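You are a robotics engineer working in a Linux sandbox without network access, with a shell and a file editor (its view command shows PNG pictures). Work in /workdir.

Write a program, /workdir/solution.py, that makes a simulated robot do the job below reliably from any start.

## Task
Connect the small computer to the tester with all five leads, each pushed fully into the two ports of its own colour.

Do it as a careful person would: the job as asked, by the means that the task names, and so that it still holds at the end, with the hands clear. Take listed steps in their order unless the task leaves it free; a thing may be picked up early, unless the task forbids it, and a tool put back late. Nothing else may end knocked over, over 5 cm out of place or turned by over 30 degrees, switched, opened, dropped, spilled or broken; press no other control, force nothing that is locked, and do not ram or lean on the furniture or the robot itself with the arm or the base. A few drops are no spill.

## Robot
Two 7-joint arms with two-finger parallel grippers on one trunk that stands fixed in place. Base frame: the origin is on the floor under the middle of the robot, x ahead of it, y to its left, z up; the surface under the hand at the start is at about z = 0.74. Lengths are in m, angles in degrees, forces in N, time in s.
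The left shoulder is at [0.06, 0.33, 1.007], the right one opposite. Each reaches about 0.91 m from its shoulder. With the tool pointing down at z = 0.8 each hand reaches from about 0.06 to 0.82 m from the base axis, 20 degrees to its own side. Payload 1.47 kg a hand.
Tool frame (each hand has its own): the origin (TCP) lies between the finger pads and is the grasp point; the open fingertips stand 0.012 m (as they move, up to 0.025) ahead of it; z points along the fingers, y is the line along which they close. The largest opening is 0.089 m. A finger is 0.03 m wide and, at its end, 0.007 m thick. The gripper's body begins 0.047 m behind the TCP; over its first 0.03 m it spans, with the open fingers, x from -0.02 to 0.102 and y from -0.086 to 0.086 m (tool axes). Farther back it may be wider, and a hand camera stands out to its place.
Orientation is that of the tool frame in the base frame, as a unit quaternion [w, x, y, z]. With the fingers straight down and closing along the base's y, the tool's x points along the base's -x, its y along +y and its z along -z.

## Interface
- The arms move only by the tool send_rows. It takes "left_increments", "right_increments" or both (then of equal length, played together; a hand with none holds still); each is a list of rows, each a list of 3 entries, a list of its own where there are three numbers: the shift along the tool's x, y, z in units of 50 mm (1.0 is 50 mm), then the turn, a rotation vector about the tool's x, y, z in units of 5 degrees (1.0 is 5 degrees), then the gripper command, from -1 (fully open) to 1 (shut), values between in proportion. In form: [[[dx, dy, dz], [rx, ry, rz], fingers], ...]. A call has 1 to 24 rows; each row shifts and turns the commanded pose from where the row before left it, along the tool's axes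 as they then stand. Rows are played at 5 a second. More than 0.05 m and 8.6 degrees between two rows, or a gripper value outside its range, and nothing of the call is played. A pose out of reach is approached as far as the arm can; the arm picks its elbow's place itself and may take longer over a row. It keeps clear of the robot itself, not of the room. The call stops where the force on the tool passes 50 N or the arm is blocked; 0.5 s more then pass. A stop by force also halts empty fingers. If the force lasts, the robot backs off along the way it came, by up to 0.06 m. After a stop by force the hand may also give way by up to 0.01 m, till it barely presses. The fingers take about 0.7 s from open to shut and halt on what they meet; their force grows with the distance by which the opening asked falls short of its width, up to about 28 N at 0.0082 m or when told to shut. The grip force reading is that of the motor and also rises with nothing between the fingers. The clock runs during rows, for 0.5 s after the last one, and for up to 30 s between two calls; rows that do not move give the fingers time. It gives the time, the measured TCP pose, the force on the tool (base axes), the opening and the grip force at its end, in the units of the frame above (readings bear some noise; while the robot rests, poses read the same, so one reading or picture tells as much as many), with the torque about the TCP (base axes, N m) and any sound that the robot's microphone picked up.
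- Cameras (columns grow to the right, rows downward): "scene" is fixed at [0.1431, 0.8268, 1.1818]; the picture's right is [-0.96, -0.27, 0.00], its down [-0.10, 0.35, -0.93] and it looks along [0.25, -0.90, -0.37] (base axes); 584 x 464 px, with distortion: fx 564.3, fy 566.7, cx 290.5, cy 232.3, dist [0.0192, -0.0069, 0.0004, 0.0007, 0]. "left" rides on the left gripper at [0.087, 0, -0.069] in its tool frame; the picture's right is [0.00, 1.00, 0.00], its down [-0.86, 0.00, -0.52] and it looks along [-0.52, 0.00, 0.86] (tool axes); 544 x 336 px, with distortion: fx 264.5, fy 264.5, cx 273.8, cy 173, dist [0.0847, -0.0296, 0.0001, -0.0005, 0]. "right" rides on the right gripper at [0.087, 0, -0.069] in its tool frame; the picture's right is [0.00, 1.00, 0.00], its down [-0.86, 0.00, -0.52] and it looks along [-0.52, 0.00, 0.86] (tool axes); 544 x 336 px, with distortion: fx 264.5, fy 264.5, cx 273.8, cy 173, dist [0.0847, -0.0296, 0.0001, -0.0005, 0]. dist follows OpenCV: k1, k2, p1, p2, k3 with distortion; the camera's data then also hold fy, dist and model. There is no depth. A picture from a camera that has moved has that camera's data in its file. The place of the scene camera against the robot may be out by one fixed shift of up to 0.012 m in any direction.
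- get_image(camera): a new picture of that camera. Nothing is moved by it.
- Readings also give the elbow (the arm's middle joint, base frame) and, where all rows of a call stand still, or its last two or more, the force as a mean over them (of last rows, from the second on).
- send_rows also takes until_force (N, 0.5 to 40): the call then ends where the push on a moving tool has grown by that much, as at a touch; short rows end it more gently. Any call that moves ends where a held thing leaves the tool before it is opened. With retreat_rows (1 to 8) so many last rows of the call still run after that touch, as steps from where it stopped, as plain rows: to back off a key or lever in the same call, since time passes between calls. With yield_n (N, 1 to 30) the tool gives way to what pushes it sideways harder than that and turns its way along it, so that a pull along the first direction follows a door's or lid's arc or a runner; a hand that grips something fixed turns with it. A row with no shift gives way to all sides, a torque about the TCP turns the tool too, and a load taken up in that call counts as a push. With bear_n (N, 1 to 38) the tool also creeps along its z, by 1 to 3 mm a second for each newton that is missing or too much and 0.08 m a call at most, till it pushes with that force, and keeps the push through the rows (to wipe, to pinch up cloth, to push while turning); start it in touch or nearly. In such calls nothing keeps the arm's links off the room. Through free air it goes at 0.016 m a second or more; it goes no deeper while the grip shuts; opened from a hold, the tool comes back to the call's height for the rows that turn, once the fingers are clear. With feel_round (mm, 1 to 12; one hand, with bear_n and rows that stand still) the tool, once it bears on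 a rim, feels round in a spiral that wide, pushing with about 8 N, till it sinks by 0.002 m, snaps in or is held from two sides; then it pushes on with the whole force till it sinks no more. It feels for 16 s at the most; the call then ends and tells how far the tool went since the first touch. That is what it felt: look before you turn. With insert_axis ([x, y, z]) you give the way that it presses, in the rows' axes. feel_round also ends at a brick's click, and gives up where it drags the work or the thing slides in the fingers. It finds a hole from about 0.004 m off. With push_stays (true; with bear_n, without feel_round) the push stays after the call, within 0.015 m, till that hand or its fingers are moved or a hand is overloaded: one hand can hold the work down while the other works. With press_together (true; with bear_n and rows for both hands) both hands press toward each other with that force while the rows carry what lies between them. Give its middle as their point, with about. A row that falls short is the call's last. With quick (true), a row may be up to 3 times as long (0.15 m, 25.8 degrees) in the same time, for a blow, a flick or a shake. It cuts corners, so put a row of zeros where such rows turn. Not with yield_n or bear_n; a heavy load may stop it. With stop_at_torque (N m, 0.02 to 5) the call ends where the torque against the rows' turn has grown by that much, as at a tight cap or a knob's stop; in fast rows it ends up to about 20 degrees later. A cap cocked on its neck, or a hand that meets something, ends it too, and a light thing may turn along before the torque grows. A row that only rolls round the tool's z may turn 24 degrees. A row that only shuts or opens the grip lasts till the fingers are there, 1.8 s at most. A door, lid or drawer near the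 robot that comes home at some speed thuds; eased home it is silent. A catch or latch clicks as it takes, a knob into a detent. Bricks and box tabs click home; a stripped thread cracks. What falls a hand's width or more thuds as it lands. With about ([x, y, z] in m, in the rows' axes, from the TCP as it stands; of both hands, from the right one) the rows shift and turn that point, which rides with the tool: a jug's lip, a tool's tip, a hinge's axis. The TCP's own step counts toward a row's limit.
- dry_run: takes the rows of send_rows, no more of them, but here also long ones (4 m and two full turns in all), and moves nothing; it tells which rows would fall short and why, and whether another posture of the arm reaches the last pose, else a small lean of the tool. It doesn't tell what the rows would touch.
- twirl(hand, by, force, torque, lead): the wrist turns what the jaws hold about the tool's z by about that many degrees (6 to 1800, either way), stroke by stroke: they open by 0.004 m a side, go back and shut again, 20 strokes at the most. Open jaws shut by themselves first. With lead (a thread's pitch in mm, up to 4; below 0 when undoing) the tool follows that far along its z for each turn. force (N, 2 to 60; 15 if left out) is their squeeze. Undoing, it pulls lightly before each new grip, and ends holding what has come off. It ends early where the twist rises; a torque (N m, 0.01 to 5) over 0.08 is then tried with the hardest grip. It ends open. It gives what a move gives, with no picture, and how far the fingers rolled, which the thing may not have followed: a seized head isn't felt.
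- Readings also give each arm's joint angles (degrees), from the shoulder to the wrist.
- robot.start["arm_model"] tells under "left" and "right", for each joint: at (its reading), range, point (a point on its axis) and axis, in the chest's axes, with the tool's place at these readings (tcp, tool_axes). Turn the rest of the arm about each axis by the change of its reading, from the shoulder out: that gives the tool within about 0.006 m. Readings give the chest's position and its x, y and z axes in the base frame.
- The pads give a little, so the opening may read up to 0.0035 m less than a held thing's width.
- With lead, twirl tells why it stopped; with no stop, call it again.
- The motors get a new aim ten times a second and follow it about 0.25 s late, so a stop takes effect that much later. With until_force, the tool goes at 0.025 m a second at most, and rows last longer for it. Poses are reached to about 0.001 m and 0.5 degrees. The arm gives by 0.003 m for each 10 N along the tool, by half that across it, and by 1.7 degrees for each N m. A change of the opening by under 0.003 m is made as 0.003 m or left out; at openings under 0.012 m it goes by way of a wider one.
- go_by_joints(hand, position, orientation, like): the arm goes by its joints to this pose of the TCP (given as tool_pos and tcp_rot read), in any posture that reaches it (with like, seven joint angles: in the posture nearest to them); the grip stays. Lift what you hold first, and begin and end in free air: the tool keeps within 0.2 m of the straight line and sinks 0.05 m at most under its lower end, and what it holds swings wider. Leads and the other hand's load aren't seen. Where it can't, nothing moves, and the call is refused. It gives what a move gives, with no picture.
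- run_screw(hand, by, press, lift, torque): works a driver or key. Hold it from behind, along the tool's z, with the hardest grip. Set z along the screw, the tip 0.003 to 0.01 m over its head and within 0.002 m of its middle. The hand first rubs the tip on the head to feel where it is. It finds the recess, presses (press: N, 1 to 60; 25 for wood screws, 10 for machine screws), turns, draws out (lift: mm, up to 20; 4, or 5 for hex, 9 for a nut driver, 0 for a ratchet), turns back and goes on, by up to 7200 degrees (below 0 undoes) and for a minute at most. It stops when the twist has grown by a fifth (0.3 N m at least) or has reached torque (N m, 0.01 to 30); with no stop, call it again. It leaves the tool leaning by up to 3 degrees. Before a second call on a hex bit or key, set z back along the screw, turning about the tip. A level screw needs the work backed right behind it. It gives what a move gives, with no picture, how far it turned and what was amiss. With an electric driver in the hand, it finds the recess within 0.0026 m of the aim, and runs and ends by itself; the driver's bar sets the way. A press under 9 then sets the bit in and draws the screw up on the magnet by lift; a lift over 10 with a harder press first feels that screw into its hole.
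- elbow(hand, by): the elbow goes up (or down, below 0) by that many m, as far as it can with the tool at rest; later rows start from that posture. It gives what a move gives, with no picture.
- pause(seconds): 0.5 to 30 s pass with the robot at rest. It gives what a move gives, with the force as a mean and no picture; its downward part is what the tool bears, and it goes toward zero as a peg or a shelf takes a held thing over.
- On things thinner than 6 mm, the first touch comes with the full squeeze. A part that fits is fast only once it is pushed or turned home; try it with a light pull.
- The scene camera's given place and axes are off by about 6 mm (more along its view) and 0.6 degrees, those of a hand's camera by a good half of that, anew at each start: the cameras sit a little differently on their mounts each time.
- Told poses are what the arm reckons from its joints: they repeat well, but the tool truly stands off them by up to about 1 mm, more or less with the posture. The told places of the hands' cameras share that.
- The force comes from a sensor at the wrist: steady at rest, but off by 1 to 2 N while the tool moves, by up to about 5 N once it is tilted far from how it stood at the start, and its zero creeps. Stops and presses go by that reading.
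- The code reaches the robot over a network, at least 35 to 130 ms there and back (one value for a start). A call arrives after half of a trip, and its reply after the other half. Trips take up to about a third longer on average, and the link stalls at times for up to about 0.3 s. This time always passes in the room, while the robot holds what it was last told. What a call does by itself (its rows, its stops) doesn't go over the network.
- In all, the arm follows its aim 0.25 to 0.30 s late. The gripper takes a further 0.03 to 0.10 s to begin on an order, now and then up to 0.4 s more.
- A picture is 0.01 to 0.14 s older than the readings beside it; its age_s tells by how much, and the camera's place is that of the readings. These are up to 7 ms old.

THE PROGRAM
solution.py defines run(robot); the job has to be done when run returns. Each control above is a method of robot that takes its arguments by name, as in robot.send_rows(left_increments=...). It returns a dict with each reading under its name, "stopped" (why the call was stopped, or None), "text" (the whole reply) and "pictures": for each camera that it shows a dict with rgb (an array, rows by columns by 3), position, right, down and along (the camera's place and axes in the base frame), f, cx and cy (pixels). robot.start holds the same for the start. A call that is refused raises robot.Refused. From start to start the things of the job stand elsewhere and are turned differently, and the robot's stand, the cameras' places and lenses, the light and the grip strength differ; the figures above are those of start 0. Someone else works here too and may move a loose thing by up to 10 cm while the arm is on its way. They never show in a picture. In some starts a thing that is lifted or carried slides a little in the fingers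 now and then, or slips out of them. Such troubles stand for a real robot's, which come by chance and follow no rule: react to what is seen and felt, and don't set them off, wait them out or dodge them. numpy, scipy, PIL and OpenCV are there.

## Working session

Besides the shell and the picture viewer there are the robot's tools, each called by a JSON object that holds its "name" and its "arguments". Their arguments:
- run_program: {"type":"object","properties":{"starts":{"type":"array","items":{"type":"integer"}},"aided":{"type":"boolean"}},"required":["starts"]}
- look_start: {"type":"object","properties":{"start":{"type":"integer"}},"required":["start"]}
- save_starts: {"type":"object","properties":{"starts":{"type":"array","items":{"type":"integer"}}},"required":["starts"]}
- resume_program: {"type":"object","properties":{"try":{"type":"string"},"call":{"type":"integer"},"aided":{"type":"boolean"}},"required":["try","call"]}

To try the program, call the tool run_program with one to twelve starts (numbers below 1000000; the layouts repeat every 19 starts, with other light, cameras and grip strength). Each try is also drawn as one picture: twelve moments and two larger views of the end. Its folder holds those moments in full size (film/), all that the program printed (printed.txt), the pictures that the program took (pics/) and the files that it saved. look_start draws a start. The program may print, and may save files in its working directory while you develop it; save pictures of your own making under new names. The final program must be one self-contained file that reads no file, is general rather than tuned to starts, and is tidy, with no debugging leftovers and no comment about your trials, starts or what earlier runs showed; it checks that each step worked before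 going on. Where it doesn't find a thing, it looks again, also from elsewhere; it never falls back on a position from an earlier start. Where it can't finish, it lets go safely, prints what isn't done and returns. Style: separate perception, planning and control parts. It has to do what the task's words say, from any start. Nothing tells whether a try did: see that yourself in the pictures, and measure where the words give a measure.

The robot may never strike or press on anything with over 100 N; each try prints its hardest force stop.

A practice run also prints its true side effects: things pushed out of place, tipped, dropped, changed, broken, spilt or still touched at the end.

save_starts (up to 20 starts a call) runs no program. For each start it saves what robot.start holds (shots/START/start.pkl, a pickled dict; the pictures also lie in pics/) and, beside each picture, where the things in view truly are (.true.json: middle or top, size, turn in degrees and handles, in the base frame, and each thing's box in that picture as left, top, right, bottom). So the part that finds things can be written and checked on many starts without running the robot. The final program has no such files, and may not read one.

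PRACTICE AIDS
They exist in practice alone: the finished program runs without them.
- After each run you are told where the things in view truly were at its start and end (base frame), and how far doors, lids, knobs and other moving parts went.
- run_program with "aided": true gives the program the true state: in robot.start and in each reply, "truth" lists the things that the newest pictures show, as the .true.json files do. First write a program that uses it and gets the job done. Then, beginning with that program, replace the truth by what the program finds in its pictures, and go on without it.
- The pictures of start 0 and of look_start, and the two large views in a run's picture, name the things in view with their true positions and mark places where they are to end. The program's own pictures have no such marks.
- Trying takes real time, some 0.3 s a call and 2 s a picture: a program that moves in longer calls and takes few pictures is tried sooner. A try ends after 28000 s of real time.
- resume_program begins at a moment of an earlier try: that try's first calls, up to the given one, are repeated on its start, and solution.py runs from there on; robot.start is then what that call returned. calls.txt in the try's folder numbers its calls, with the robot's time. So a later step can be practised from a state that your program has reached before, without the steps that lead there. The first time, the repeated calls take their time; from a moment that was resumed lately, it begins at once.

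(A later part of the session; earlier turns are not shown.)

{"name": "run_program", "arguments": {"starts": [163,153,155,157,161,165,167,170,156,159,164,169]}}

```text
start 163: the program ran to its end; ended at 1333 s after 830 calls; force stops 1, the hardest at 86 N; side effects: none; picture: runs/033_start163/film.png
truly, at the start (base frame, m): white keyboard lead middle [0.269, -0.126, 0.742]; white keyboard plug middle [0.241, 0.131, 0.745], turned 14.0 degrees; white keyboard plug middle [0.274, -0.386, 0.745], turned -180.0 degrees; blue video lead middle [0.321, -0.126, 0.742]; blue video plug middle [0.328, 0.12, 0.745], turned 1.0 degrees; blue video plug middle [0.317, -0.374, 0.745], turned 178.0 degrees; red power lead middle [0.328, 0.041, 0.744]; red power plug middle [0.25, 0.284, 0.746], turned 13.0 degrees; red power plug middle [0.365, -0.21, 0.746], turned 178.0 degrees; yellow network lead middle [0.403, -0.008, 0.743]; yellow network plug middle [0.402, 0.242, 0.747], turned 0.0 degrees; yellow network plug middle [0.405, -0.257, 0.747], turned -180.0 degrees; green sound lead middle [0.445, -0.01, 0.742]; green sound plug middle [0.447, 0.252, 0.745], turned 0.0 degrees; green sound plug middle [0.445, -0.272, 0.745], turned 180.0 degrees; tester middle [0.573, -0.219, 0.8], turned -88.0 degrees
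truly, at the end (base frame, m): white keyboard lead middle [0.356, -0.142, 0.756]; white keyboard plug middle [0.473, -0.013, 0.78], turned -91.0 degrees; white keyboard plug middle [0.474, -0.266, 0.78], turned -85.0 degrees; blue video lead middle [0.378, -0.014, 0.757]; blue video plug middle [0.475, 0.158, 0.78], turned -90.0 degrees; blue video plug middle [0.472, -0.179, 0.779], turned -88.0 degrees; red power lead middle [0.358, 0.006, 0.755]; red power plug middle [0.475, 0.115, 0.78], turned -91.0 degrees; red power plug middle [0.471, -0.136, 0.78], turned -88.0 degrees; yellow network lead middle [0.38, -0.093, 0.755]; yellow network plug middle [0.476, 0.072, 0.78], turned -90.0 degrees; yellow network plug middle [0.475, -0.222, 0.78], turned -87.0 degrees; green sound lead middle [0.378, -0.126, 0.758]; green sound plug middle [0.476, 0.029, 0.78], turned -91.0 degrees; green sound plug middle [0.478, -0.308, 0.78], turned -88.0 degrees; new board middle [0.375, 0.485, 0.759], turned -90.0 degrees
the green lead is held back
the fingers do not hold the blue plug squarely
the blue lead is held back
the blue lead is held back
something is in the way at the blue plug
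the right arm fell short: stopped in row 12 (right hand): the force on the tool changed by as much as was asked; the commanded pose now lies on the row's line, as far along as the tool got
All five leads are connected.

start 153: the program ran to its end; ended at 729 s after 445 calls; force stops 0; side effects: none; picture: runs/033_start153/film.png
truly, at the start (base frame, m): white keyboard lead middle [0.233, -0.022, 0.742]; white keyboard plug middle [0.228, 0.237, 0.745], turned 1.0 degrees; white keyboard plug middle [0.239, -0.281, 0.745], turned -179.0 degrees; blue video lead middle [0.37, -0.106, 0.743]; blue video plug middle [0.238, 0.091, 0.747], turned 62.0 degrees; blue video plug middle [0.441, -0.342, 0.745], turned -165.0 degrees; red power lead middle [0.323, -0.062, 0.743]; red power plug middle [0.306, 0.196, 0.746], turned -1.0 degrees; red power plug middle [0.343, -0.32, 0.746], turned -179.0 degrees; yellow network lead middle [0.322, 0.04, 0.744]; yellow network plug middle [0.33, 0.289, 0.747], turned -1.0 degrees; yellow network plug middle [0.325, -0.209, 0.747], turned 179.0 degrees; green sound lead middle [0.432, -0.124, 0.742]; green sound plug middle [0.375, 0.132, 0.745], turned 13.0 degrees; green sound plug middle [0.491, -0.379, 0.747], turned -168.0 degrees; tester middle [0.574, -0.21, 0.8], turned -93.0 degrees
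truly, at the end (base frame, m): white keyboard lead middle [0.341, -0.119, 0.758]; white keyboard plug middle [0.458, -0.004, 0.78], turned -91.0 degrees; white keyboard plug middle [0.473, -0.249, 0.78], turned -93.0 degrees; blue video lead middle [0.374, -0.004, 0.758]; blue video plug middle [0.462, 0.168, 0.78], turned -91.0 degrees; blue video plug middle [0.478, -0.163, 0.78], turned -93.0 degrees; red power lead middle [0.353, -0.017, 0.756]; red power plug middle [0.461, 0.125, 0.78], turned -91.0 degrees; red power plug middle [0.48, -0.12, 0.78], turned -93.0 degrees; yellow network lead middle [0.372, -0.037, 0.756]; yellow network plug middle [0.462, 0.082, 0.78], turned -92.0 degrees; yellow network plug middle [0.478, -0.206, 0.78], turned -93.0 degrees; green sound lead middle [0.366, -0.123, 0.756]; green sound plug middle [0.462, 0.039, 0.78], turned -92.0 degrees; green sound plug middle [0.474, -0.292, 0.78], turned -93.0 degrees; new board middle [0.375, 0.485, 0.759], turned -90.0 degrees
All five leads are connected.

start 155: the program ran to its end; ended at 714 s after 419 calls; force stops 0; side effects: none; picture: runs/033_start155/film.png
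truly, at the start (base frame, m): white keyboard lead middle [0.296, -0.154, 0.742]; white keyboard plug middle [0.263, 0.1, 0.745], turned 7.0 degrees; white keyboard plug middle [0.323, -0.409, 0.745], turned -173.0 degrees; blue video lead middle [0.286, -0.07, 0.743]; blue video plug middle [0.321, 0.172, 0.745], turned -8.0 degrees; blue video plug middle [0.248, -0.313, 0.745], turned 169.0 degrees; red power lead middle [0.3, 0.022, 0.745]; red power plug middle [0.274, 0.275, 0.746], turned 8.0 degrees; red power plug middle [0.287, -0.231, 0.746], turned 179.0 degrees; yellow network lead middle [0.443, 0.058, 0.743]; yellow network plug middle [0.495, 0.301, 0.747], turned -11.0 degrees; yellow network plug middle [0.366, -0.178, 0.747], turned 156.0 degrees; green sound lead middle [0.402, -0.015, 0.743]; green sound plug middle [0.403, 0.248, 0.745], turned 1.0 degrees; green sound plug middle [0.414, -0.276, 0.745], turned -180.0 degrees; tester middle [0.591, -0.224, 0.8], turned -91.0 degrees
truly, at the end (base frame, m): white keyboard lead middle [0.359, -0.137, 0.758]; white keyboard plug middle [0.474, -0.012, 0.78], turned -92.0 degrees; white keyboard plug middle [0.491, -0.266, 0.78], turned -91.0 degrees; blue video lead middle [0.389, -0.015, 0.756]; blue video plug middle [0.48, 0.159, 0.78], turned -91.0 degrees; blue video plug middle [0.492, -0.18, 0.78], turned -91.0 degrees; red power lead middle [0.377, -0.022, 0.755]; red power plug middle [0.479, 0.116, 0.78], turned -92.0 degrees; red power plug middle [0.492, -0.137, 0.78], turned -90.0 degrees; yellow network lead middle [0.405, -0.04, 0.758]; yellow network plug middle [0.479, 0.073, 0.78], turned -92.0 degrees; yellow network plug middle [0.493, -0.223, 0.78], turned 89.0 degrees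; green sound lead middle [0.404, -0.114, 0.755]; green sound plug middle [0.478, 0.03, 0.78], turned -92.0 degrees; green sound plug middle [0.493, -0.309, 0.78], turned -50.0 degrees; new board middle [0.375, 0.485, 0.759], turned -90.0 degrees
something is in the way at the red plug
All five leads are connected.

start 157: the program ran to its end; ended at 676 s after 412 calls; force stops 0; side effects: none; picture: runs/033_start157/film.png
truly, at the start (base frame, m): white keyboard lead middle [0.325, -0.136, 0.742]; white keyboard plug middle [0.305, 0.123, 0.745], turned 4.0 degrees; white keyboard plug middle [0.343, -0.395, 0.745], turned -176.0 degrees; blue video lead middle [0.294, 0.022, 0.742]; blue video plug middle [0.306, 0.269, 0.745], turned -3.0 degrees; blue video plug middle [0.282, -0.225, 0.745], turned 177.0 degrees; red power lead middle [0.415, -0.104, 0.742]; red power plug middle [0.38, 0.154, 0.746], turned 8.0 degrees; red power plug middle [0.451, -0.361, 0.746], turned -172.0 degrees; yellow network lead middle [0.417, 0.018, 0.743]; yellow network plug middle [0.378, 0.264, 0.747], turned 9.0 degrees; yellow network plug middle [0.454, -0.229, 0.747], turned -175.0 degrees; green sound lead middle [0.456, -0.027, 0.742]; green sound plug middle [0.443, 0.235, 0.745], turned 3.0 degrees; green sound plug middle [0.467, -0.289, 0.745], turned 177.0 degrees; small computer middle [0.625, 0.093, 0.779], turned -82.0 degrees
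truly, at the end (base frame, m): white keyboard lead middle [0.405, -0.134, 0.758]; white keyboard plug middle [0.539, -0.006, 0.78], turned -82.0 degrees; white keyboard plug middle [0.521, -0.262, 0.78], turned -91.0 degrees; blue video lead middle [0.421, -0.007, 0.764]; blue video plug middle [0.515, 0.164, 0.78], turned -82.0 degrees; blue video plug middle [0.523, -0.175, 0.78], turned -91.0 degrees; red power lead middle [0.411, -0.038, 0.757]; red power plug middle [0.521, 0.122, 0.78], turned -82.0 degrees; red power plug middle [0.523, -0.133, 0.78], turned -90.0 degrees; yellow network lead middle [0.424, -0.054, 0.754]; yellow network plug middle [0.529, 0.08, 0.78], turned -83.0 degrees; yellow network plug middle [0.524, -0.219, 0.78], turned -91.0 degrees; green sound lead middle [0.432, -0.123, 0.757]; green sound plug middle [0.535, 0.037, 0.78], turned -82.0 degrees; green sound plug middle [0.523, -0.305, 0.78], turned -91.0 degrees; new board middle [0.425, 0.485, 0.759], turned -90.0 degrees
All five leads are connected.

start 161: the program ran to its end; ended at 704 s after 434 calls; force stops 0; side effects: none; picture: runs/033_start161/film.png
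truly, at the start (base frame, m): white keyboard lead middle [0.308, -0.061, 0.742]; white keyboard plug middle [0.326, 0.198, 0.745], turned -4.0 degrees; white keyboard plug middle [0.289, -0.32, 0.745], turned 176.0 degrees; blue video lead middle [0.338, -0.164, 0.742]; blue video plug middle [0.354, 0.083, 0.745], turned -4.0 degrees; blue video plug middle [0.323, -0.411, 0.745], turned 176.0 degrees; red power lead middle [0.41, -0.05, 0.742]; red power plug middle [0.424, 0.21, 0.746], turned -3.0 degrees; red power plug middle [0.399, -0.31, 0.746], turned 177.0 degrees; yellow network lead middle [0.435, -0.169, 0.743]; yellow network plug middle [0.421, 0.08, 0.747], turned 3.0 degrees; yellow network plug middle [0.445, -0.418, 0.747], turned -177.0 degrees; green sound lead middle [0.491, -0.109, 0.742]; green sound plug middle [0.469, 0.152, 0.745], turned 5.0 degrees; green sound plug middle [0.515, -0.37, 0.745], turned -175.0 degrees; small computer middle [0.64, 0.025, 0.779], turned -90.0 degrees
truly, at the end (base frame, m): white keyboard lead middle [0.416, -0.173, 0.758]; white keyboard plug middle [0.541, -0.061, 0.78], turned -90.0 degrees; white keyboard plug middle [0.538, -0.305, 0.78], turned -88.0 degrees; blue video lead middle [0.446, -0.067, 0.759]; blue video plug middle [0.541, 0.111, 0.78], turned -90.0 degrees; blue video plug middle [0.534, -0.219, 0.78], turned -88.0 degrees; red power lead middle [0.44, -0.063, 0.758]; red power plug middle [0.541, 0.068, 0.78], turned -90.0 degrees; red power plug middle [0.533, -0.176, 0.78], turned -87.0 degrees; yellow network lead middle [0.432, -0.126, 0.756]; yellow network plug middle [0.543, 0.025, 0.78], turned -90.0 degrees; yellow network plug middle [0.538, -0.262, 0.78], turned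 -88.0 degrees; green sound lead middle [0.449, -0.169, 0.754]; green sound plug middle [0.543, -0.018, 0.78], turned -91.0 degrees; green sound plug middle [0.542, -0.348, 0.78], turned -87.0 degrees; new board middle [0.425, 0.435, 0.759], turned -90.0 degrees
All five leads are connected.

start 165: the program ran to its end; ended at 1433 s after 781 calls; force stops 0; side effects: none; picture: runs/033_start165/film.png
truly, at the start (base frame, m): white keyboard lead middle [0.304, 0.095, 0.742]; white keyboard plug middle [0.285, 0.354, 0.745], turned 4.0 degrees; white keyboard plug middle [0.324, -0.164, 0.745], turned -176.0 degrees; blue video lead middle [0.396, 0.066, 0.743]; blue video plug middle [0.409, 0.313, 0.745], turned -4.0 degrees; blue video plug middle [0.397, -0.182, 0.747], turned -177.0 degrees; red power lead middle [0.381, -0.022, 0.743]; red power plug middle [0.383, 0.231, 0.746], turned -13.0 degrees; red power plug middle [0.387, -0.278, 0.746], turned -180.0 degrees; yellow network lead middle [0.506, -0.115, 0.743]; yellow network plug middle [0.475, 0.133, 0.747], turned 5.0 degrees; yellow network plug middle [0.551, -0.36, 0.747], turned -168.0 degrees; green sound lead middle [0.447, -0.031, 0.742]; green sound plug middle [0.457, 0.231, 0.745], turned -2.0 degrees; green sound plug middle [0.439, -0.293, 0.745], turned 178.0 degrees; tester middle [0.617, -0.165, 0.8], turned -94.0 degrees
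truly, at the end (base frame, m): white keyboard lead middle [0.406, -0.06, 0.758]; white keyboard plug middle [0.537, 0.038, 0.78], turned -90.0 degrees; white keyboard plug middle [0.517, -0.2, 0.78], turned -94.0 degrees; blue video lead middle [0.43, 0.054, 0.76]; blue video plug middle [0.539, 0.21, 0.78], turned -90.0 degrees; blue video plug middle [0.523, -0.114, 0.779], turned -95.0 degrees; red power lead middle [0.413, 0.021, 0.75]; red power plug middle [0.538, 0.167, 0.779], turned -89.0 degrees; red power plug middle [0.404, 0.011, 0.746], turned 13.0 degrees; yellow network lead middle [0.424, -0.034, 0.76]; yellow network plug middle [0.54, 0.124, 0.78], turned -90.0 degrees; yellow network plug middle [0.522, -0.158, 0.78], turned -94.0 degrees; green sound lead middle [0.439, -0.06, 0.756]; green sound plug middle [0.54, 0.081, 0.78], turned -91.0 degrees; green sound plug middle [0.517, -0.243, 0.78], turned -94.0 degrees; new board middle [0.425, 0.535, 0.759], turned -90.0 degrees
the red lead is held back
something is in the way at the red plug
something is in the way at the red plug
something is in the way at the red plug
the right arm fell short: stopped in row 7 (right hand): the force on the tool changed by as much as was asked; the commanded pose now lies on the row's line, as far along as the tool got
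something is in the way at the red plug
something is in the way at the red plug
the fingers missed the red lead
something is in the way at the red plug
something is in the way at the red plug
something is in the way at the red plug
something is in the way at the red plug
something is in the way at the red plug
Not plugged in: red at the tester.

start 167: the program ran to its end; ended at 839 s after 469 calls; force stops 0; side effects: none; picture: runs/033_start167/film.png
truly, at the start (base frame, m): white keyboard lead middle [0.469, -0.131, 0.743]; white keyboard plug middle [0.486, 0.127, 0.745], turned -10.0 degrees; white keyboard plug middle [0.46, -0.391, 0.745], turned 178.0 degrees; blue video lead middle [0.534, 0.018, 0.742]; blue video plug middle [0.56, 0.265, 0.745], turned -6.0 degrees; blue video plug middle [0.51, -0.228, 0.745], turned 175.0 degrees; red power lead middle [0.513, 0.005, 0.743]; red power plug middle [0.448, 0.255, 0.746], turned 11.0 degrees; red power plug middle [0.569, -0.246, 0.746], turned 180.0 degrees; yellow network lead middle [0.613, -0.157, 0.744]; yellow network plug middle [0.559, 0.084, 0.747], turned 21.0 degrees; yellow network plug middle [0.629, -0.405, 0.747], turned -178.0 degrees; green sound lead middle [0.607, 0.04, 0.742]; green sound plug middle [0.603, 0.301, 0.745], turned 1.0 degrees; green sound plug middle [0.615, -0.221, 0.745], turned -176.0 degrees; tester middle [0.767, -0.227, 0.8], turned -92.0 degrees
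truly, at the end (base frame, m): white keyboard lead middle [0.541, -0.141, 0.757]; white keyboard plug middle [0.668, -0.028, 0.78], turned -88.0 degrees; white keyboard plug middle [0.666, -0.266, 0.78], turned -92.0 degrees; blue video lead middle [0.562, -0.018, 0.758]; blue video plug middle [0.661, 0.143, 0.78], turned -88.0 degrees; blue video plug middle [0.67, -0.18, 0.78], turned -93.0 degrees; red power lead middle [0.554, -0.015, 0.758]; red power plug middle [0.663, 0.101, 0.78], turned -88.0 degrees; red power plug middle [0.672, -0.137, 0.78], turned -92.0 degrees; yellow network lead middle [0.568, -0.117, 0.761]; yellow network plug middle [0.666, 0.057, 0.78], turned -85.0 degrees; yellow network plug middle [0.669, -0.224, 0.78], turned -90.0 degrees; green sound lead middle [0.577, -0.118, 0.763]; green sound plug middle [0.669, 0.015, 0.78], turned -88.0 degrees; green sound plug middle [0.667, -0.309, 0.78], turned 86.0 degrees; new board middle [0.575, 0.485, 0.759], turned -90.0 degrees
something is in the way at the yellow plug
the green lead is held back
the right arm fell short: stopped in row 11 (right hand): the force on the tool changed by as much as was asked; the commanded pose now lies on the row's line, as far along as the tool got
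All five leads are connected.

start 170: the program ran to its end; ended at 924 s after 546 calls; force stops 0; side effects: none; picture: runs/033_start170/film.png
truly, at the start (base frame, m): white keyboard lead middle [0.4, -0.163, 0.742]; white keyboard plug middle [0.385, 0.094, 0.745], turned 17.0 degrees; white keyboard plug middle [0.382, -0.422, 0.745], turned 176.0 degrees; blue video lead middle [0.321, -0.028, 0.742]; blue video plug middle [0.285, 0.217, 0.745], turned 8.0 degrees; blue video plug middle [0.357, -0.273, 0.745], turned -172.0 degrees; red power lead middle [0.428, -0.116, 0.742]; red power plug middle [0.465, 0.142, 0.746], turned -7.0 degrees; red power plug middle [0.401, -0.374, 0.746], turned 174.0 degrees; yellow network lead middle [0.486, -0.037, 0.744]; yellow network plug middle [0.49, 0.206, 0.747], turned 11.0 degrees; yellow network plug middle [0.456, -0.277, 0.747], turned -175.0 degrees; green sound lead middle [0.483, -0.17, 0.742]; green sound plug middle [0.467, 0.09, 0.745], turned -1.0 degrees; green sound plug middle [0.506, -0.431, 0.745], turned -176.0 degrees; tester middle [0.626, -0.263, 0.8], turned -92.0 degrees
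truly, at the end (base frame, m): white keyboard lead middle [0.412, -0.177, 0.758]; white keyboard plug middle [0.528, -0.068, 0.78], turned -87.0 degrees; white keyboard plug middle [0.525, -0.301, 0.78], turned -93.0 degrees; blue video lead middle [0.42, -0.056, 0.765]; blue video plug middle [0.519, 0.104, 0.78], turned -87.0 degrees; blue video plug middle [0.529, -0.215, 0.78], turned -92.0 degrees; red power lead middle [0.436, -0.089, 0.759]; red power plug middle [0.521, 0.061, 0.78], turned -87.0 degrees; red power plug middle [0.531, -0.173, 0.78], turned -92.0 degrees; yellow network lead middle [0.439, -0.098, 0.757]; yellow network plug middle [0.525, 0.018, 0.78], turned -88.0 degrees; yellow network plug middle [0.529, -0.258, 0.78], turned -93.0 degrees; green sound lead middle [0.442, -0.173, 0.755]; green sound plug middle [0.528, -0.025, 0.78], turned -87.0 degrees; green sound plug middle [0.526, -0.344, 0.78], turned -94.0 degrees; scrap tray middle [0.55, 0.432, 0.754], turned -90.0 degrees
the green lead is held back
All five leads are connected.

start 156: the program ran to its end; ended at 935 s after 552 calls; force stops 0; side effects: none; picture: runs/033_start156/film.png
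truly, at the start (base frame, m): white keyboard lead middle [0.382, -0.154, 0.742]; white keyboard plug middle [0.365, 0.105, 0.745], turned 4.0 degrees; white keyboard plug middle [0.399, -0.413, 0.745], turned -176.0 degrees; blue video lead middle [0.431, 0.011, 0.742]; blue video plug middle [0.448, 0.258, 0.745], turned -4.0 degrees; blue video plug middle [0.413, -0.236, 0.745], turned 176.0 degrees; red power lead middle [0.504, -0.176, 0.744]; red power plug middle [0.554, 0.076, 0.746], turned -18.0 degrees; red power plug middle [0.494, -0.434, 0.746], turned 174.0 degrees; yellow network lead middle [0.516, -0.142, 0.743]; yellow network plug middle [0.476, 0.103, 0.747], turned 12.0 degrees; yellow network plug middle [0.579, -0.383, 0.747], turned -163.0 degrees; green sound lead middle [0.51, -0.085, 0.744]; green sound plug middle [0.541, 0.174, 0.745], turned -4.0 degrees; green sound plug middle [0.51, -0.34, 0.746], turned -164.0 degrees; small computer middle [0.67, 0.103, 0.779], turned -86.0 degrees
truly, at the end (base frame, m): white keyboard lead middle [0.443, -0.105, 0.757]; white keyboard plug middle [0.577, 0.011, 0.78], turned -86.0 degrees; white keyboard plug middle [0.558, -0.238, 0.78], turned -93.0 degrees; blue video lead middle [0.467, 0.016, 0.756]; blue video plug middle [0.566, 0.183, 0.78], turned -86.0 degrees; blue video plug middle [0.562, -0.152, 0.78], turned -93.0 degrees; red power lead middle [0.487, -0.044, 0.763]; red power plug middle [0.569, 0.14, 0.78], turned 94.0 degrees; red power plug middle [0.564, -0.109, 0.78], turned 87.0 degrees; yellow network lead middle [0.482, -0.09, 0.76]; yellow network plug middle [0.573, 0.096, 0.78], turned -83.0 degrees; yellow network plug middle [0.562, -0.195, 0.78], turned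 -92.0 degrees; green sound lead middle [0.476, -0.086, 0.756]; green sound plug middle [0.577, 0.054, 0.78], turned -87.0 degrees; green sound plug middle [0.558, -0.281, 0.78], turned -93.0 degrees; new board middle [0.475, 0.485, 0.759], turned -90.0 degrees
the red lead is held back
All five leads are connected.

start 159: the program ran to its end; ended at 1330 s after 781 calls; force stops 0; side effects: none; picture: runs/033_start159/film.png
truly, at the start (base frame, m): white keyboard lead middle [0.354, 0.006, 0.742]; white keyboard plug middle [0.372, 0.264, 0.745], turned -4.0 degrees; white keyboard plug middle [0.335, -0.253, 0.745], turned 176.0 degrees; blue video lead middle [0.476, -0.064, 0.744]; blue video plug middle [0.479, 0.168, 0.745], turned -24.0 degrees; blue video plug middle [0.512, -0.304, 0.745], turned -177.0 degrees; red power lead middle [0.446, -0.135, 0.744]; red power plug middle [0.506, 0.106, 0.746], turned -31.0 degrees; red power plug middle [0.424, -0.391, 0.746], turned 169.0 degrees; yellow network lead middle [0.436, 0.029, 0.743]; yellow network plug middle [0.454, 0.278, 0.747], turned 0.0 degrees; yellow network plug middle [0.426, -0.221, 0.747], turned 174.0 degrees; green sound lead middle [0.425, 0.057, 0.744]; green sound plug middle [0.41, 0.306, 0.745], turned 5.0 degrees; green sound plug middle [0.494, -0.152, 0.746], turned -120.0 degrees; small computer middle [0.634, 0.065, 0.779], turned -94.0 degrees
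truly, at the end (base frame, m): white keyboard lead middle [0.427, -0.172, 0.758]; white keyboard plug middle [0.529, -0.014, 0.78], turned -93.0 degrees; white keyboard plug middle [0.54, -0.258, 0.78], turned -89.0 degrees; blue video lead middle [0.446, -0.008, 0.755]; blue video plug middle [0.54, 0.157, 0.78], turned -94.0 degrees; blue video plug middle [0.541, -0.172, 0.78], turned -90.0 degrees; red power lead middle [0.443, -0.049, 0.755]; red power plug middle [0.538, 0.114, 0.78], turned -93.0 degrees; red power plug middle [0.541, -0.129, 0.78], turned -88.0 degrees; yellow network lead middle [0.44, -0.061, 0.758]; yellow network plug middle [0.536, 0.071, 0.78], turned -93.0 degrees; yellow network plug middle [0.543, -0.214, 0.78], turned -91.0 degrees; green sound lead middle [0.443, -0.127, 0.762]; green sound plug middle [0.534, 0.028, 0.78], turned -94.0 degrees; green sound plug middle [0.543, -0.301, 0.78], turned -92.0 degrees; new board middle [0.425, 0.485, 0.759], turned -90.0 degrees
something is in the way at the red plug
the red lead is held back
the green lead is held back
something is in the way at the green plug
something is in the way at the yellow plug
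there is no room for the hand at the green plug
something is in the way at the green plug
All five leads are connected.

start 164: the program ran to its end; ended at 1458 s after 817 calls; force stops 0; side effects: none; picture: runs/033_start164/film.png
truly, at the start (base frame, m): white keyboard lead middle [0.392, -0.246, 0.743]; white keyboard plug middle [0.314, 0.002, 0.745], turned 18.0 degrees; white keyboard plug middle [0.456, -0.497, 0.745], turned -167.0 degrees; blue video lead middle [0.354, -0.104, 0.742]; blue video plug middle [0.371, 0.143, 0.745], turned -3.0 degrees; blue video plug middle [0.339, -0.352, 0.745], turned 176.0 degrees; red power lead middle [0.459, -0.181, 0.742]; red power plug middle [0.464, 0.078, 0.746], turned -1.0 degrees; red power plug middle [0.455, -0.441, 0.746], turned 179.0 degrees; yellow network lead middle [0.538, -0.051, 0.743]; yellow network plug middle [0.58, 0.195, 0.747], turned -8.0 degrees; yellow network plug middle [0.509, -0.297, 0.747], turned 179.0 degrees; green sound lead middle [0.53, -0.226, 0.742]; green sound plug middle [0.542, 0.025, 0.745], turned -20.0 degrees; green sound plug middle [0.524, -0.485, 0.745], turned 177.0 degrees; tester middle [0.668, -0.331, 0.8], turned -95.0 degrees
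truly, at the end (base frame, m): white keyboard lead middle [0.446, -0.244, 0.756]; white keyboard plug middle [0.581, -0.131, 0.78], turned -84.0 degrees; white keyboard plug middle [0.565, -0.365, 0.78], turned -95.0 degrees; blue video lead middle [0.476, -0.138, 0.764]; blue video plug middle [0.563, 0.04, 0.78], turned -82.0 degrees; blue video plug middle [0.571, -0.279, 0.78], turned -96.0 degrees; red power lead middle [0.491, -0.169, 0.758]; red power plug middle [0.568, -0.003, 0.78], turned -84.0 degrees; red power plug middle [0.576, -0.237, 0.78], turned -95.0 degrees; yellow network lead middle [0.502, -0.175, 0.757]; yellow network plug middle [0.574, -0.045, 0.78], turned -85.0 degrees; yellow network plug middle [0.571, -0.323, 0.78], turned -95.0 degrees; green sound lead middle [0.491, -0.242, 0.754]; green sound plug middle [0.579, -0.088, 0.78], turned -84.0 degrees; green sound plug middle [0.564, -0.408, 0.78], turned -95.0 degrees; new board middle [0.475, 0.385, 0.759], turned -90.0 degrees
something is in the way at the yellow plug
something is in the way at the yellow plug
something is in the way at the yellow plug
the yellow lead is held back
the right arm fell short: stopped in row 1 (right hand): the held thing left the tool; the commanded pose is now the measured one
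the right arm fell short: stopped in row 12 (right hand): the force on the tool changed by as much as was asked; the commanded pose now lies on the row's line, as far along as the tool got
something is in the way at the yellow plug
something is in the way at the yellow plug
something is in the way at the yellow plug
something is in the way at the yellow plug
something is in the way at the yellow plug
the yellow lead is held back
the right arm fell short: stopped in row 5 (right hand): the force on the tool changed by as much as was asked; the commanded pose now lies on the row's line, as far along as the tool got
All five leads are connected.

start 169: the program ran to its end; ended at 836 s after 483 calls; force stops 0; side effects: none; picture: runs/033_start169/film.png
truly, at the start (base frame, m): white keyboard lead middle [0.395, 0.004, 0.742]; white keyboard plug middle [0.359, 0.261, 0.745], turned 8.0 degrees; white keyboard plug middle [0.43, -0.253, 0.745], turned -172.0 degrees; blue video lead middle [0.4, -0.185, 0.743]; blue video plug middle [0.408, 0.061, 0.746], turned -2.0 degrees; blue video plug middle [0.388, -0.431, 0.745], turned 177.0 degrees; red power lead middle [0.45, -0.142, 0.742]; red power plug middle [0.446, 0.117, 0.746], turned 1.0 degrees; red power plug middle [0.455, -0.402, 0.746], turned -179.0 degrees; yellow network lead middle [0.549, -0.037, 0.743]; yellow network plug middle [0.596, 0.209, 0.747], turned -5.0 degrees; yellow network plug middle [0.495, -0.28, 0.747], turned 169.0 degrees; green sound lead middle [0.559, -0.059, 0.743]; green sound plug middle [0.564, 0.202, 0.745], turned 2.0 degrees; green sound plug middle [0.55, -0.32, 0.745], turned 178.0 degrees; small computer middle [0.678, 0.003, 0.779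], turned -88.0 degrees
truly, at the end (base frame, m): white keyboard lead middle [0.451, -0.172, 0.759]; white keyboard plug middle [0.582, -0.084, 0.78], turned -89.0 degrees; white keyboard plug middle [0.568, -0.309, 0.78], turned -93.0 degrees; blue video lead middle [0.47, -0.062, 0.764]; blue video plug middle [0.578, 0.087, 0.78], turned -88.0 degrees; blue video plug middle [0.572, -0.223, 0.78], turned -93.0 degrees; red power lead middle [0.455, -0.089, 0.759]; red power plug middle [0.58, 0.045, 0.78], turned -88.0 degrees; red power plug middle [0.574, -0.18, 0.78], turned -92.0 degrees; yellow network lead middle [0.48, -0.136, 0.753]; yellow network plug middle [0.582, 0.002, 0.78], turned -88.0 degrees; yellow network plug middle [0.572, -0.267, 0.78], turned 88.0 degrees; green sound lead middle [0.477, -0.166, 0.756]; green sound plug middle [0.584, -0.041, 0.78], turned -89.0 degrees; green sound plug middle [0.569, -0.352, 0.78], turned 86.0 degrees; new board middle [0.475, 0.435, 0.759], turned -90.0 degrees
the green lead is held back
All five leads are connected.
```

```bash
cd /workdir; cp solution.py dev/solution_033.py; ls runs/033_start163 | head; head -5 runs/033_start163/calls.txt; grep -n -i "passed\|50 N\|blocked\|86" runs/033_start163/calls.txt | cut -c1-250 | head -20; cat dev/v5.py; cat dev/v4.py
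```

```text
calls.txt
film
film.png
pics
printed.txt
solution.py
1 2.9 s send_rows
2 4.7 s send_rows
3 4.8 s get_image
4 7.5 s send_rows
5 7.6 s get_image
48:48 86.9 s send_rows
86:86 148.6 s send_rows
171:171 286.9 s send_rows
186:186 310.0 s send_rows
239:239 386.0 s send_rows
286:286 460.0 s send_rows
386:386 639.4 s get_image
424:424 686.0 s get_image
482:482 786.0 s send_rows
486:486 795.7 s send_rows
523:523 860.5 s send_rows
524:524 861.6 s send_rows
525:525 862.6 s send_rows
526:526 863.6 s send_rows
527:527 864.6 s send_rows
528:528 865.6 s send_rows
529:529 866.6 s send_rows
530:530 867.9 s send_rows
531:531 869.3 s send_rows
586:586 961.0 s get_image
import sys,glob,json,cv2,numpy as np,os
# v5.py RUN cols scale crop(x0,y0,x1,y1 or -) start:call ... : pictures of a clean run
run,cols,sc,crop=sys.argv[1],int(sys.argv[2]),float(sys.argv[3]),sys.argv[4]; ims=[]
for a in sys.argv[5:]:
    st,n=a.split(':'); d=f'../runs/{run}_start{st}'
    gets=[l.split() for l in open(d+'/calls.txt') if 'get_image' in l]
    fs=sorted([f for f in glob.glob(d+'/pics/*.png') if not os.path.basename(f).startswith('000')],key=lambda f:int(os.path.basename(f).split('_')[0]))
    g,f=[(g,f) for g,f in zip(gets,fs) if int(g[0])>=int(n)][0]
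    j=json.load(open(f[:-4]+'.json')); im=cv2.imread(f)[::-1,::-1]
    if crop!='-': x0,y0,x1,y1=map(int,crop.split(',')); im=im[y0:y1,x0:x1]
    im=cv2.resize((255*(im/255)**.75).astype(np.uint8),None,fx=sc,fy=sc,interpolation=cv2.INTER_CUBIC)
    cv2.putText(im,f"{st} {g[0]} {os.path.basename(f)[:5]} z{j['position'][2]:.3f}",(3,im.shape[0]-4),0,.5,(0,255,255),1); ims.append(im); print(a,j['position'],j['along'])
h,w=ims[0].shape[:2]; rows=(len(ims)+cols-1)//cols; M=np.zeros((rows*h,cols*w,3),np.uint8)
for k,i in enumerate(ims): M[k//cols*h:k//cols*h+h,k%cols*w:k%cols*w+w]=i
cv2.imwrite('out/m.png',M)
import sys,glob,json,cv2,numpy as np,os
# v4.py RUN start cols scale n0 n1 [step] : pictures of a clean run
run,st,cols,sc,n0,n1=sys.argv[1],sys.argv[2],int(sys.argv[3]),float(sys.argv[4]),int(sys.argv[5]),int(sys.argv[6]); step=int(sys.argv[7]) if len(sys.argv)>7 else 1
d=f'../runs/{run}_start{st}'
gets=[l.split() for l in open(d+'/calls.txt') if 'get_image' in l]
fs=sorted([f for f in glob.glob(d+'/pics/*.png') if not os.path.basename(f).startswith('000')],key=lambda f:int(os.path.basename(f).split('_')[0]))
print(len(gets),len(fs)); ims=[]
for g,f in zip(gets,fs):
    if n0<=int(g[0])<=n1:
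        j=json.load(open(f[:-4]+'.json')); im=cv2.imread(f)[::-1,::-1]; im=cv2.resize(im,None,fx=sc,fy=sc,interpolation=cv2.INTER_AREA)
        cv2.putText(im,f"{g[0]} {float(g[1]):.0f}s {os.path.basename(f)[:5]} z{j['position'][2]:.2f}",(3,im.shape[0]-4),0,.45,(0,255,255),1); ims.append(im)
ims=ims[::step]
h,w=ims[0].shape[:2]; rows=(len(ims)+cols-1)//cols; M=np.zeros((rows*h,cols*w,3),np.uint8)
for k,i in enumerate(ims): M[k//cols*h:k//cols*h+h,k%cols*w:k%cols*w+w]=i
cv2.imwrite('out/m.png',M); print(len(ims))
```

View /workdir/runs/033_start165/film.png

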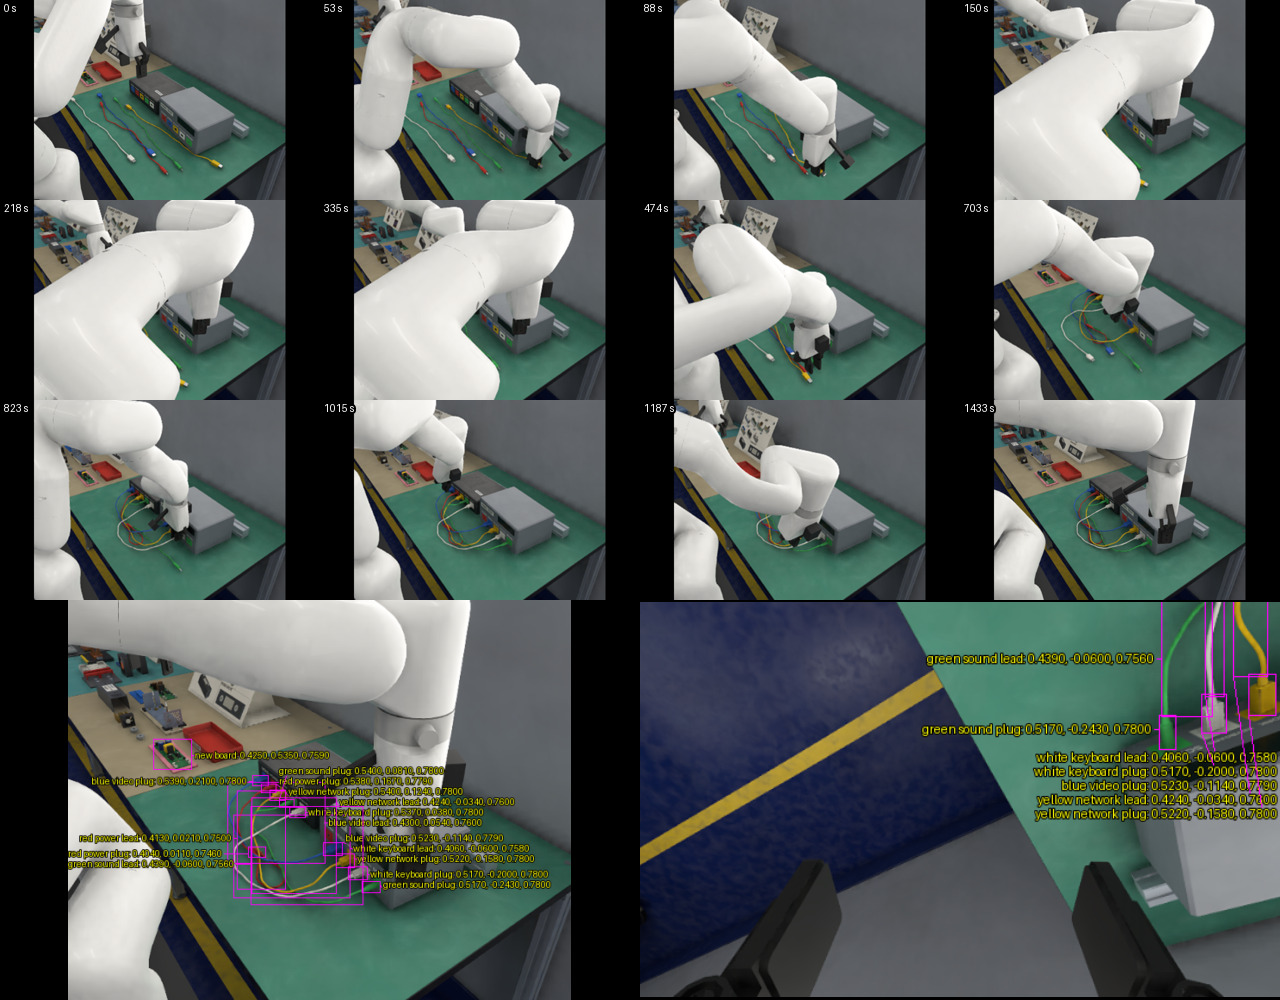

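```bash
cd /workdir/dev; awk '{d=$2-p; p=$2; printf "%s:%.1f%s ", $1,d,($4=="get_image"?"I":($4=="go_by_joints"?"J":"")); if (NF>4) print $0}' ../runs/033_start163/calls.txt | tr ' ' '\n' | sed -n '300,830p' | tr '\n' ' ' | cut -c1-5200; echo; python v4.py 033 163 6 0.55 330 830 3; cp out/m.png out/m163.png; python v4.py 033 165 6 0.55 300 781 3
```

```text
300:1.0 301:1.0 302:1.1 303:1.0 304:5.3 305:1.0 306:1.2 307:0.1I 308:3.5 309:0.1I 310:2.3 311:0.1I 312:2.9 313:0.1I 314:5.2 315:1.4 316:2.2 317:4.4 318:6.8 319:2.9 320:0.1I 321:3.5 322:0.1I 323:2.3 324:0.1I 325:3.3 326:0.1I 327:4.3 328:0.0I 329:1.3 330:1.3 331:2.0 332:1.0 333:9.5 334:0.1I 335:9.8 336:0.1I 337:1.3 338:2.1 339:1.1 340:1.0 341:1.0 342:1.0 343:1.0 344:1.0 345:1.1 346:1.0 347:1.0 348:1.0 349:1.0 350:1.0 351:1.0 352:1.3 353:1.0 354:1.0 355:5.3 356:1.0 357:1.2 358:0.1I 359:3.5 360:0.1I 361:2.5 362:0.1I 363:3.1 364:0.1I 365:2.7 366:0.1I 367:2.6 368:0.1I 369:5.4 370:1.4 371:2.0 372:5.2 373:1.0 374:6.7 375:2.2 376:0.1I 377:1.9 378:0.1I 379:2.3 380:0.1I 381:4.1 382:0.1I 383:2.0 384:0.1I 385:4.3 386:0.1I 387:1.0 388:2.0 389:1.2 390:1.1 391:1.0 392:1.0 393:1.0 394:1.0 395:1.1 396:1.0 397:1.0 398:1.0 399:1.0 400:1.1 401:1.1 402:1.5 403:1.2 404:1.0 405:1.0 406:1.1 407:1.0 408:1.0 409:1.0 410:1.1 411:1.0 412:1.0 413:1.0 414:1.2 415:1.1 416:1.0 417:5.4 418:1.0 419:1.2 420:0.1I 421:3.5 422:0.1I 423:2.4 424:0.1I 425:3.1 426:0.2I 427:4.4 428:1.2 429:2.2 430:3.4 431:6.8 432:2.8 433:0.1I 434:3.5 435:0.1I 436:2.6 437:0.1I 438:3.4 439:0.1I 440:4.2 441:0.1I 442:1.3 443:1.3 444:2.0 445:1.0 446:7.4 447:0.1I 448:3.2 449:0.1I 450:1.3 451:2.5 452:1.0 453:1.0 454:1.0 455:1.1 456:1.1 457:1.1 458:1.0 459:1.1 460:1.0 461:1.0 462:1.1 463:1.0 464:1.0 465:1.0 466:1.0 467:1.0 468:5.3 469:1.0 470:1.5 471:0.1I 472:3.5 473:0.1I 474:2.1 475:0.1I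 476:3.1 477:0.1I 478:3.2 479:0.1I 480:1.5 481:1.2 482:2.1 483:5.6 484:1.8 485:1.2 486:1.1 487:1.1 488:6.4 489:1.0 490:2.0 491:0.1I 492:3.5 493:0.1I 494:2.2 495:0.1I 496:3.2 497:0.1I 498:4.2 499:1.3 500:2.0 501:3.5 502:6.6 503:2.1 504:0.1I 505:1.9 506:0.1I 507:2.0 508:0.2I 509:4.0 510:0.1I 511:2.1 512:0.1I 513:4.3 514:0.1I 515:1.0 516:2.0 517:1.2 518:1.1 519:1.0 520:1.0 521:1.0 522:1.0 523:1.0 524:1.1 525:1.0 526:1.0 527:1.0 528:1.0 529:1.0 530:1.3 531:1.4 532:1.3 533:1.1 534:1.0 535:1.2 536:1.1 537:1.0 538:1.0 539:1.0 540:1.0 541:1.1 542:1.1 543:1.0 544:1.2 545:1.0 546:1.1 547:5.4 548:1.2 549:1.4 550:0.1I 551:3.4 552:0.1I 553:1.9 554:0.1I 555:2.9 556:0.1I 557:4.5 558:1.3 559:2.6 560:1.8 561:1.0 562:6.7 563:2.0 564:0.1I 565:3.5 566:0.1I 567:2.1 568:0.1I 569:3.1 570:0.0I 571:3.8 572:1.2 573:2.2 574:2.0 575:1.1 576:6.7 577:2.4 578:0.1I 579:1.9 580:0.1I 581:2.1 582:0.1I 583:4.1 584:0.1I 585:2.0 586:0.1I 587:4.3 588:0.1I 589:1.1 590:2.0 591:1.3 592:1.0 593:1.0 594:1.0 595:1.0 596:1.1 597:1.0 598:1.0 599:1.0 600:1.0 601:1.0 602:1.1 603:1.2 604:1.0 605:1.4 606:1.3 607:1.0 608:1.0 609:1.0 610:1.1 611:1.0 612:1.0 613:1.0 614:1.0 615:1.0 616:1.0 617:1.1 618:1.1 619:1.2 620:1.0 621:1.1 622:1.0 623:5.4 624:1.1 625:1.2 626:0.1I 627:3.5 628:0.1I 629:2.0 630:0.1I 631:3.6 632:0.1I 633:3.8 634:2.0 635:1.7 636:6.6 637:1.0 638:2.2 639:0.1I 640:3.5 641:0.1I 642:2.2 643:0.1I 644:3.0 645:0.1I 646:2.9 647:2.8 648:0.1I 649:1.9 650:0.1I 651:2.1 652:0.1I 653:3.9 654:0.0I 655:1.9 656:0.1I 657:4.0 658:0.1I 659:1.1 660:2.0 661:1.0 662:1.0 663:1.0 664:1.1 665:1.0 666:1.0 667:1.1 668:1.0 669:1.1 670:1.0 671:1.0 672:1.0 673:1.1 674:1.0 675:1.0 676:1.0 677:1.1 678:1.0 679:1.2 680:1.4 681:1.2 682:1.1 683:1.0 684:1.0 685:1.1 686:1.0 687:1.0 688:1.0 689:1.0 690:1.1 691:1.0 692:1.0 693:1.0 694:1.0 695:1.1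 696:1.2 697:1.0 698:1.2 699:1.0 700:1.1 701:5.4 702:1.2 703:1.4 704:0.1I 705:3.1 706:2.3 707:0.1I 708:3.5 709:0.1I 710:1.9 711:0.1I 712:3.2 713:0.1I 714:2.4 715:1.3 716:2.1 717:1.1 718:6.1 719:3.1 720:1.2 721:5.3 722:2.5 723:2.2 724:1.2 725:3.4 726:0.1I 727:3.6 728:0.1I 729:2.1 730:0.1I 731:3.7 732:0.1I 733:1.2 734:1.2 735:2.0 736:1.6 737:1.0 738:4.4 739:0.1I 740:9.8 741:0.1I 742:1.3 743:2.2 744:1.0 745:1.0 746:1.1 747:1.0 748:1.0 749:1.0 750:1.1 751:1.0 752:1.2 753:1.0 754:1.0 755:1.1 756:1.0 757:1.0 758:1.0 759:1.0 760:1.0 761:1.2 762:1.1 763:1.3 764:1.4 765:2.2 766:6.6 767:2.6 768:1.3 769:6.5 770:1.3 771:2.3 772:0.2I 773:3.4 774:0.2I 775:1.9 776:0.1I 777:3.3 778:0.1I 779:1.3 780:1.2 781:2.1 782:1.0 783:7.3 784:0.1I 785:9.8 786:0.1I 787:1.3 788:2.1 789:1.0 790:1.0 791:1.0 792:1.1 793:1.0 794:1.0 795:1.0 796:1.0 797:1.1 798:1.0 799:1.1 800:1.0 801:1.0 802:1.0 803:1.3 804:1.0 805:1.0 806:1.0 807:1.0 808:1.0 809:1.1 810:1.0 811:1.0 812:1.0 813:1.0 814:1.1 815:1.0 816:1.0 817:1.2 818:1.0 819:1.0 820:5.3 821:1.0 822:1.2 823:0.1I 824:2.1 825:2.7 826:0.0I 827:2.9 828:2.2 829:0.0I 830:2.2 

158 158
30
205 205
47
```

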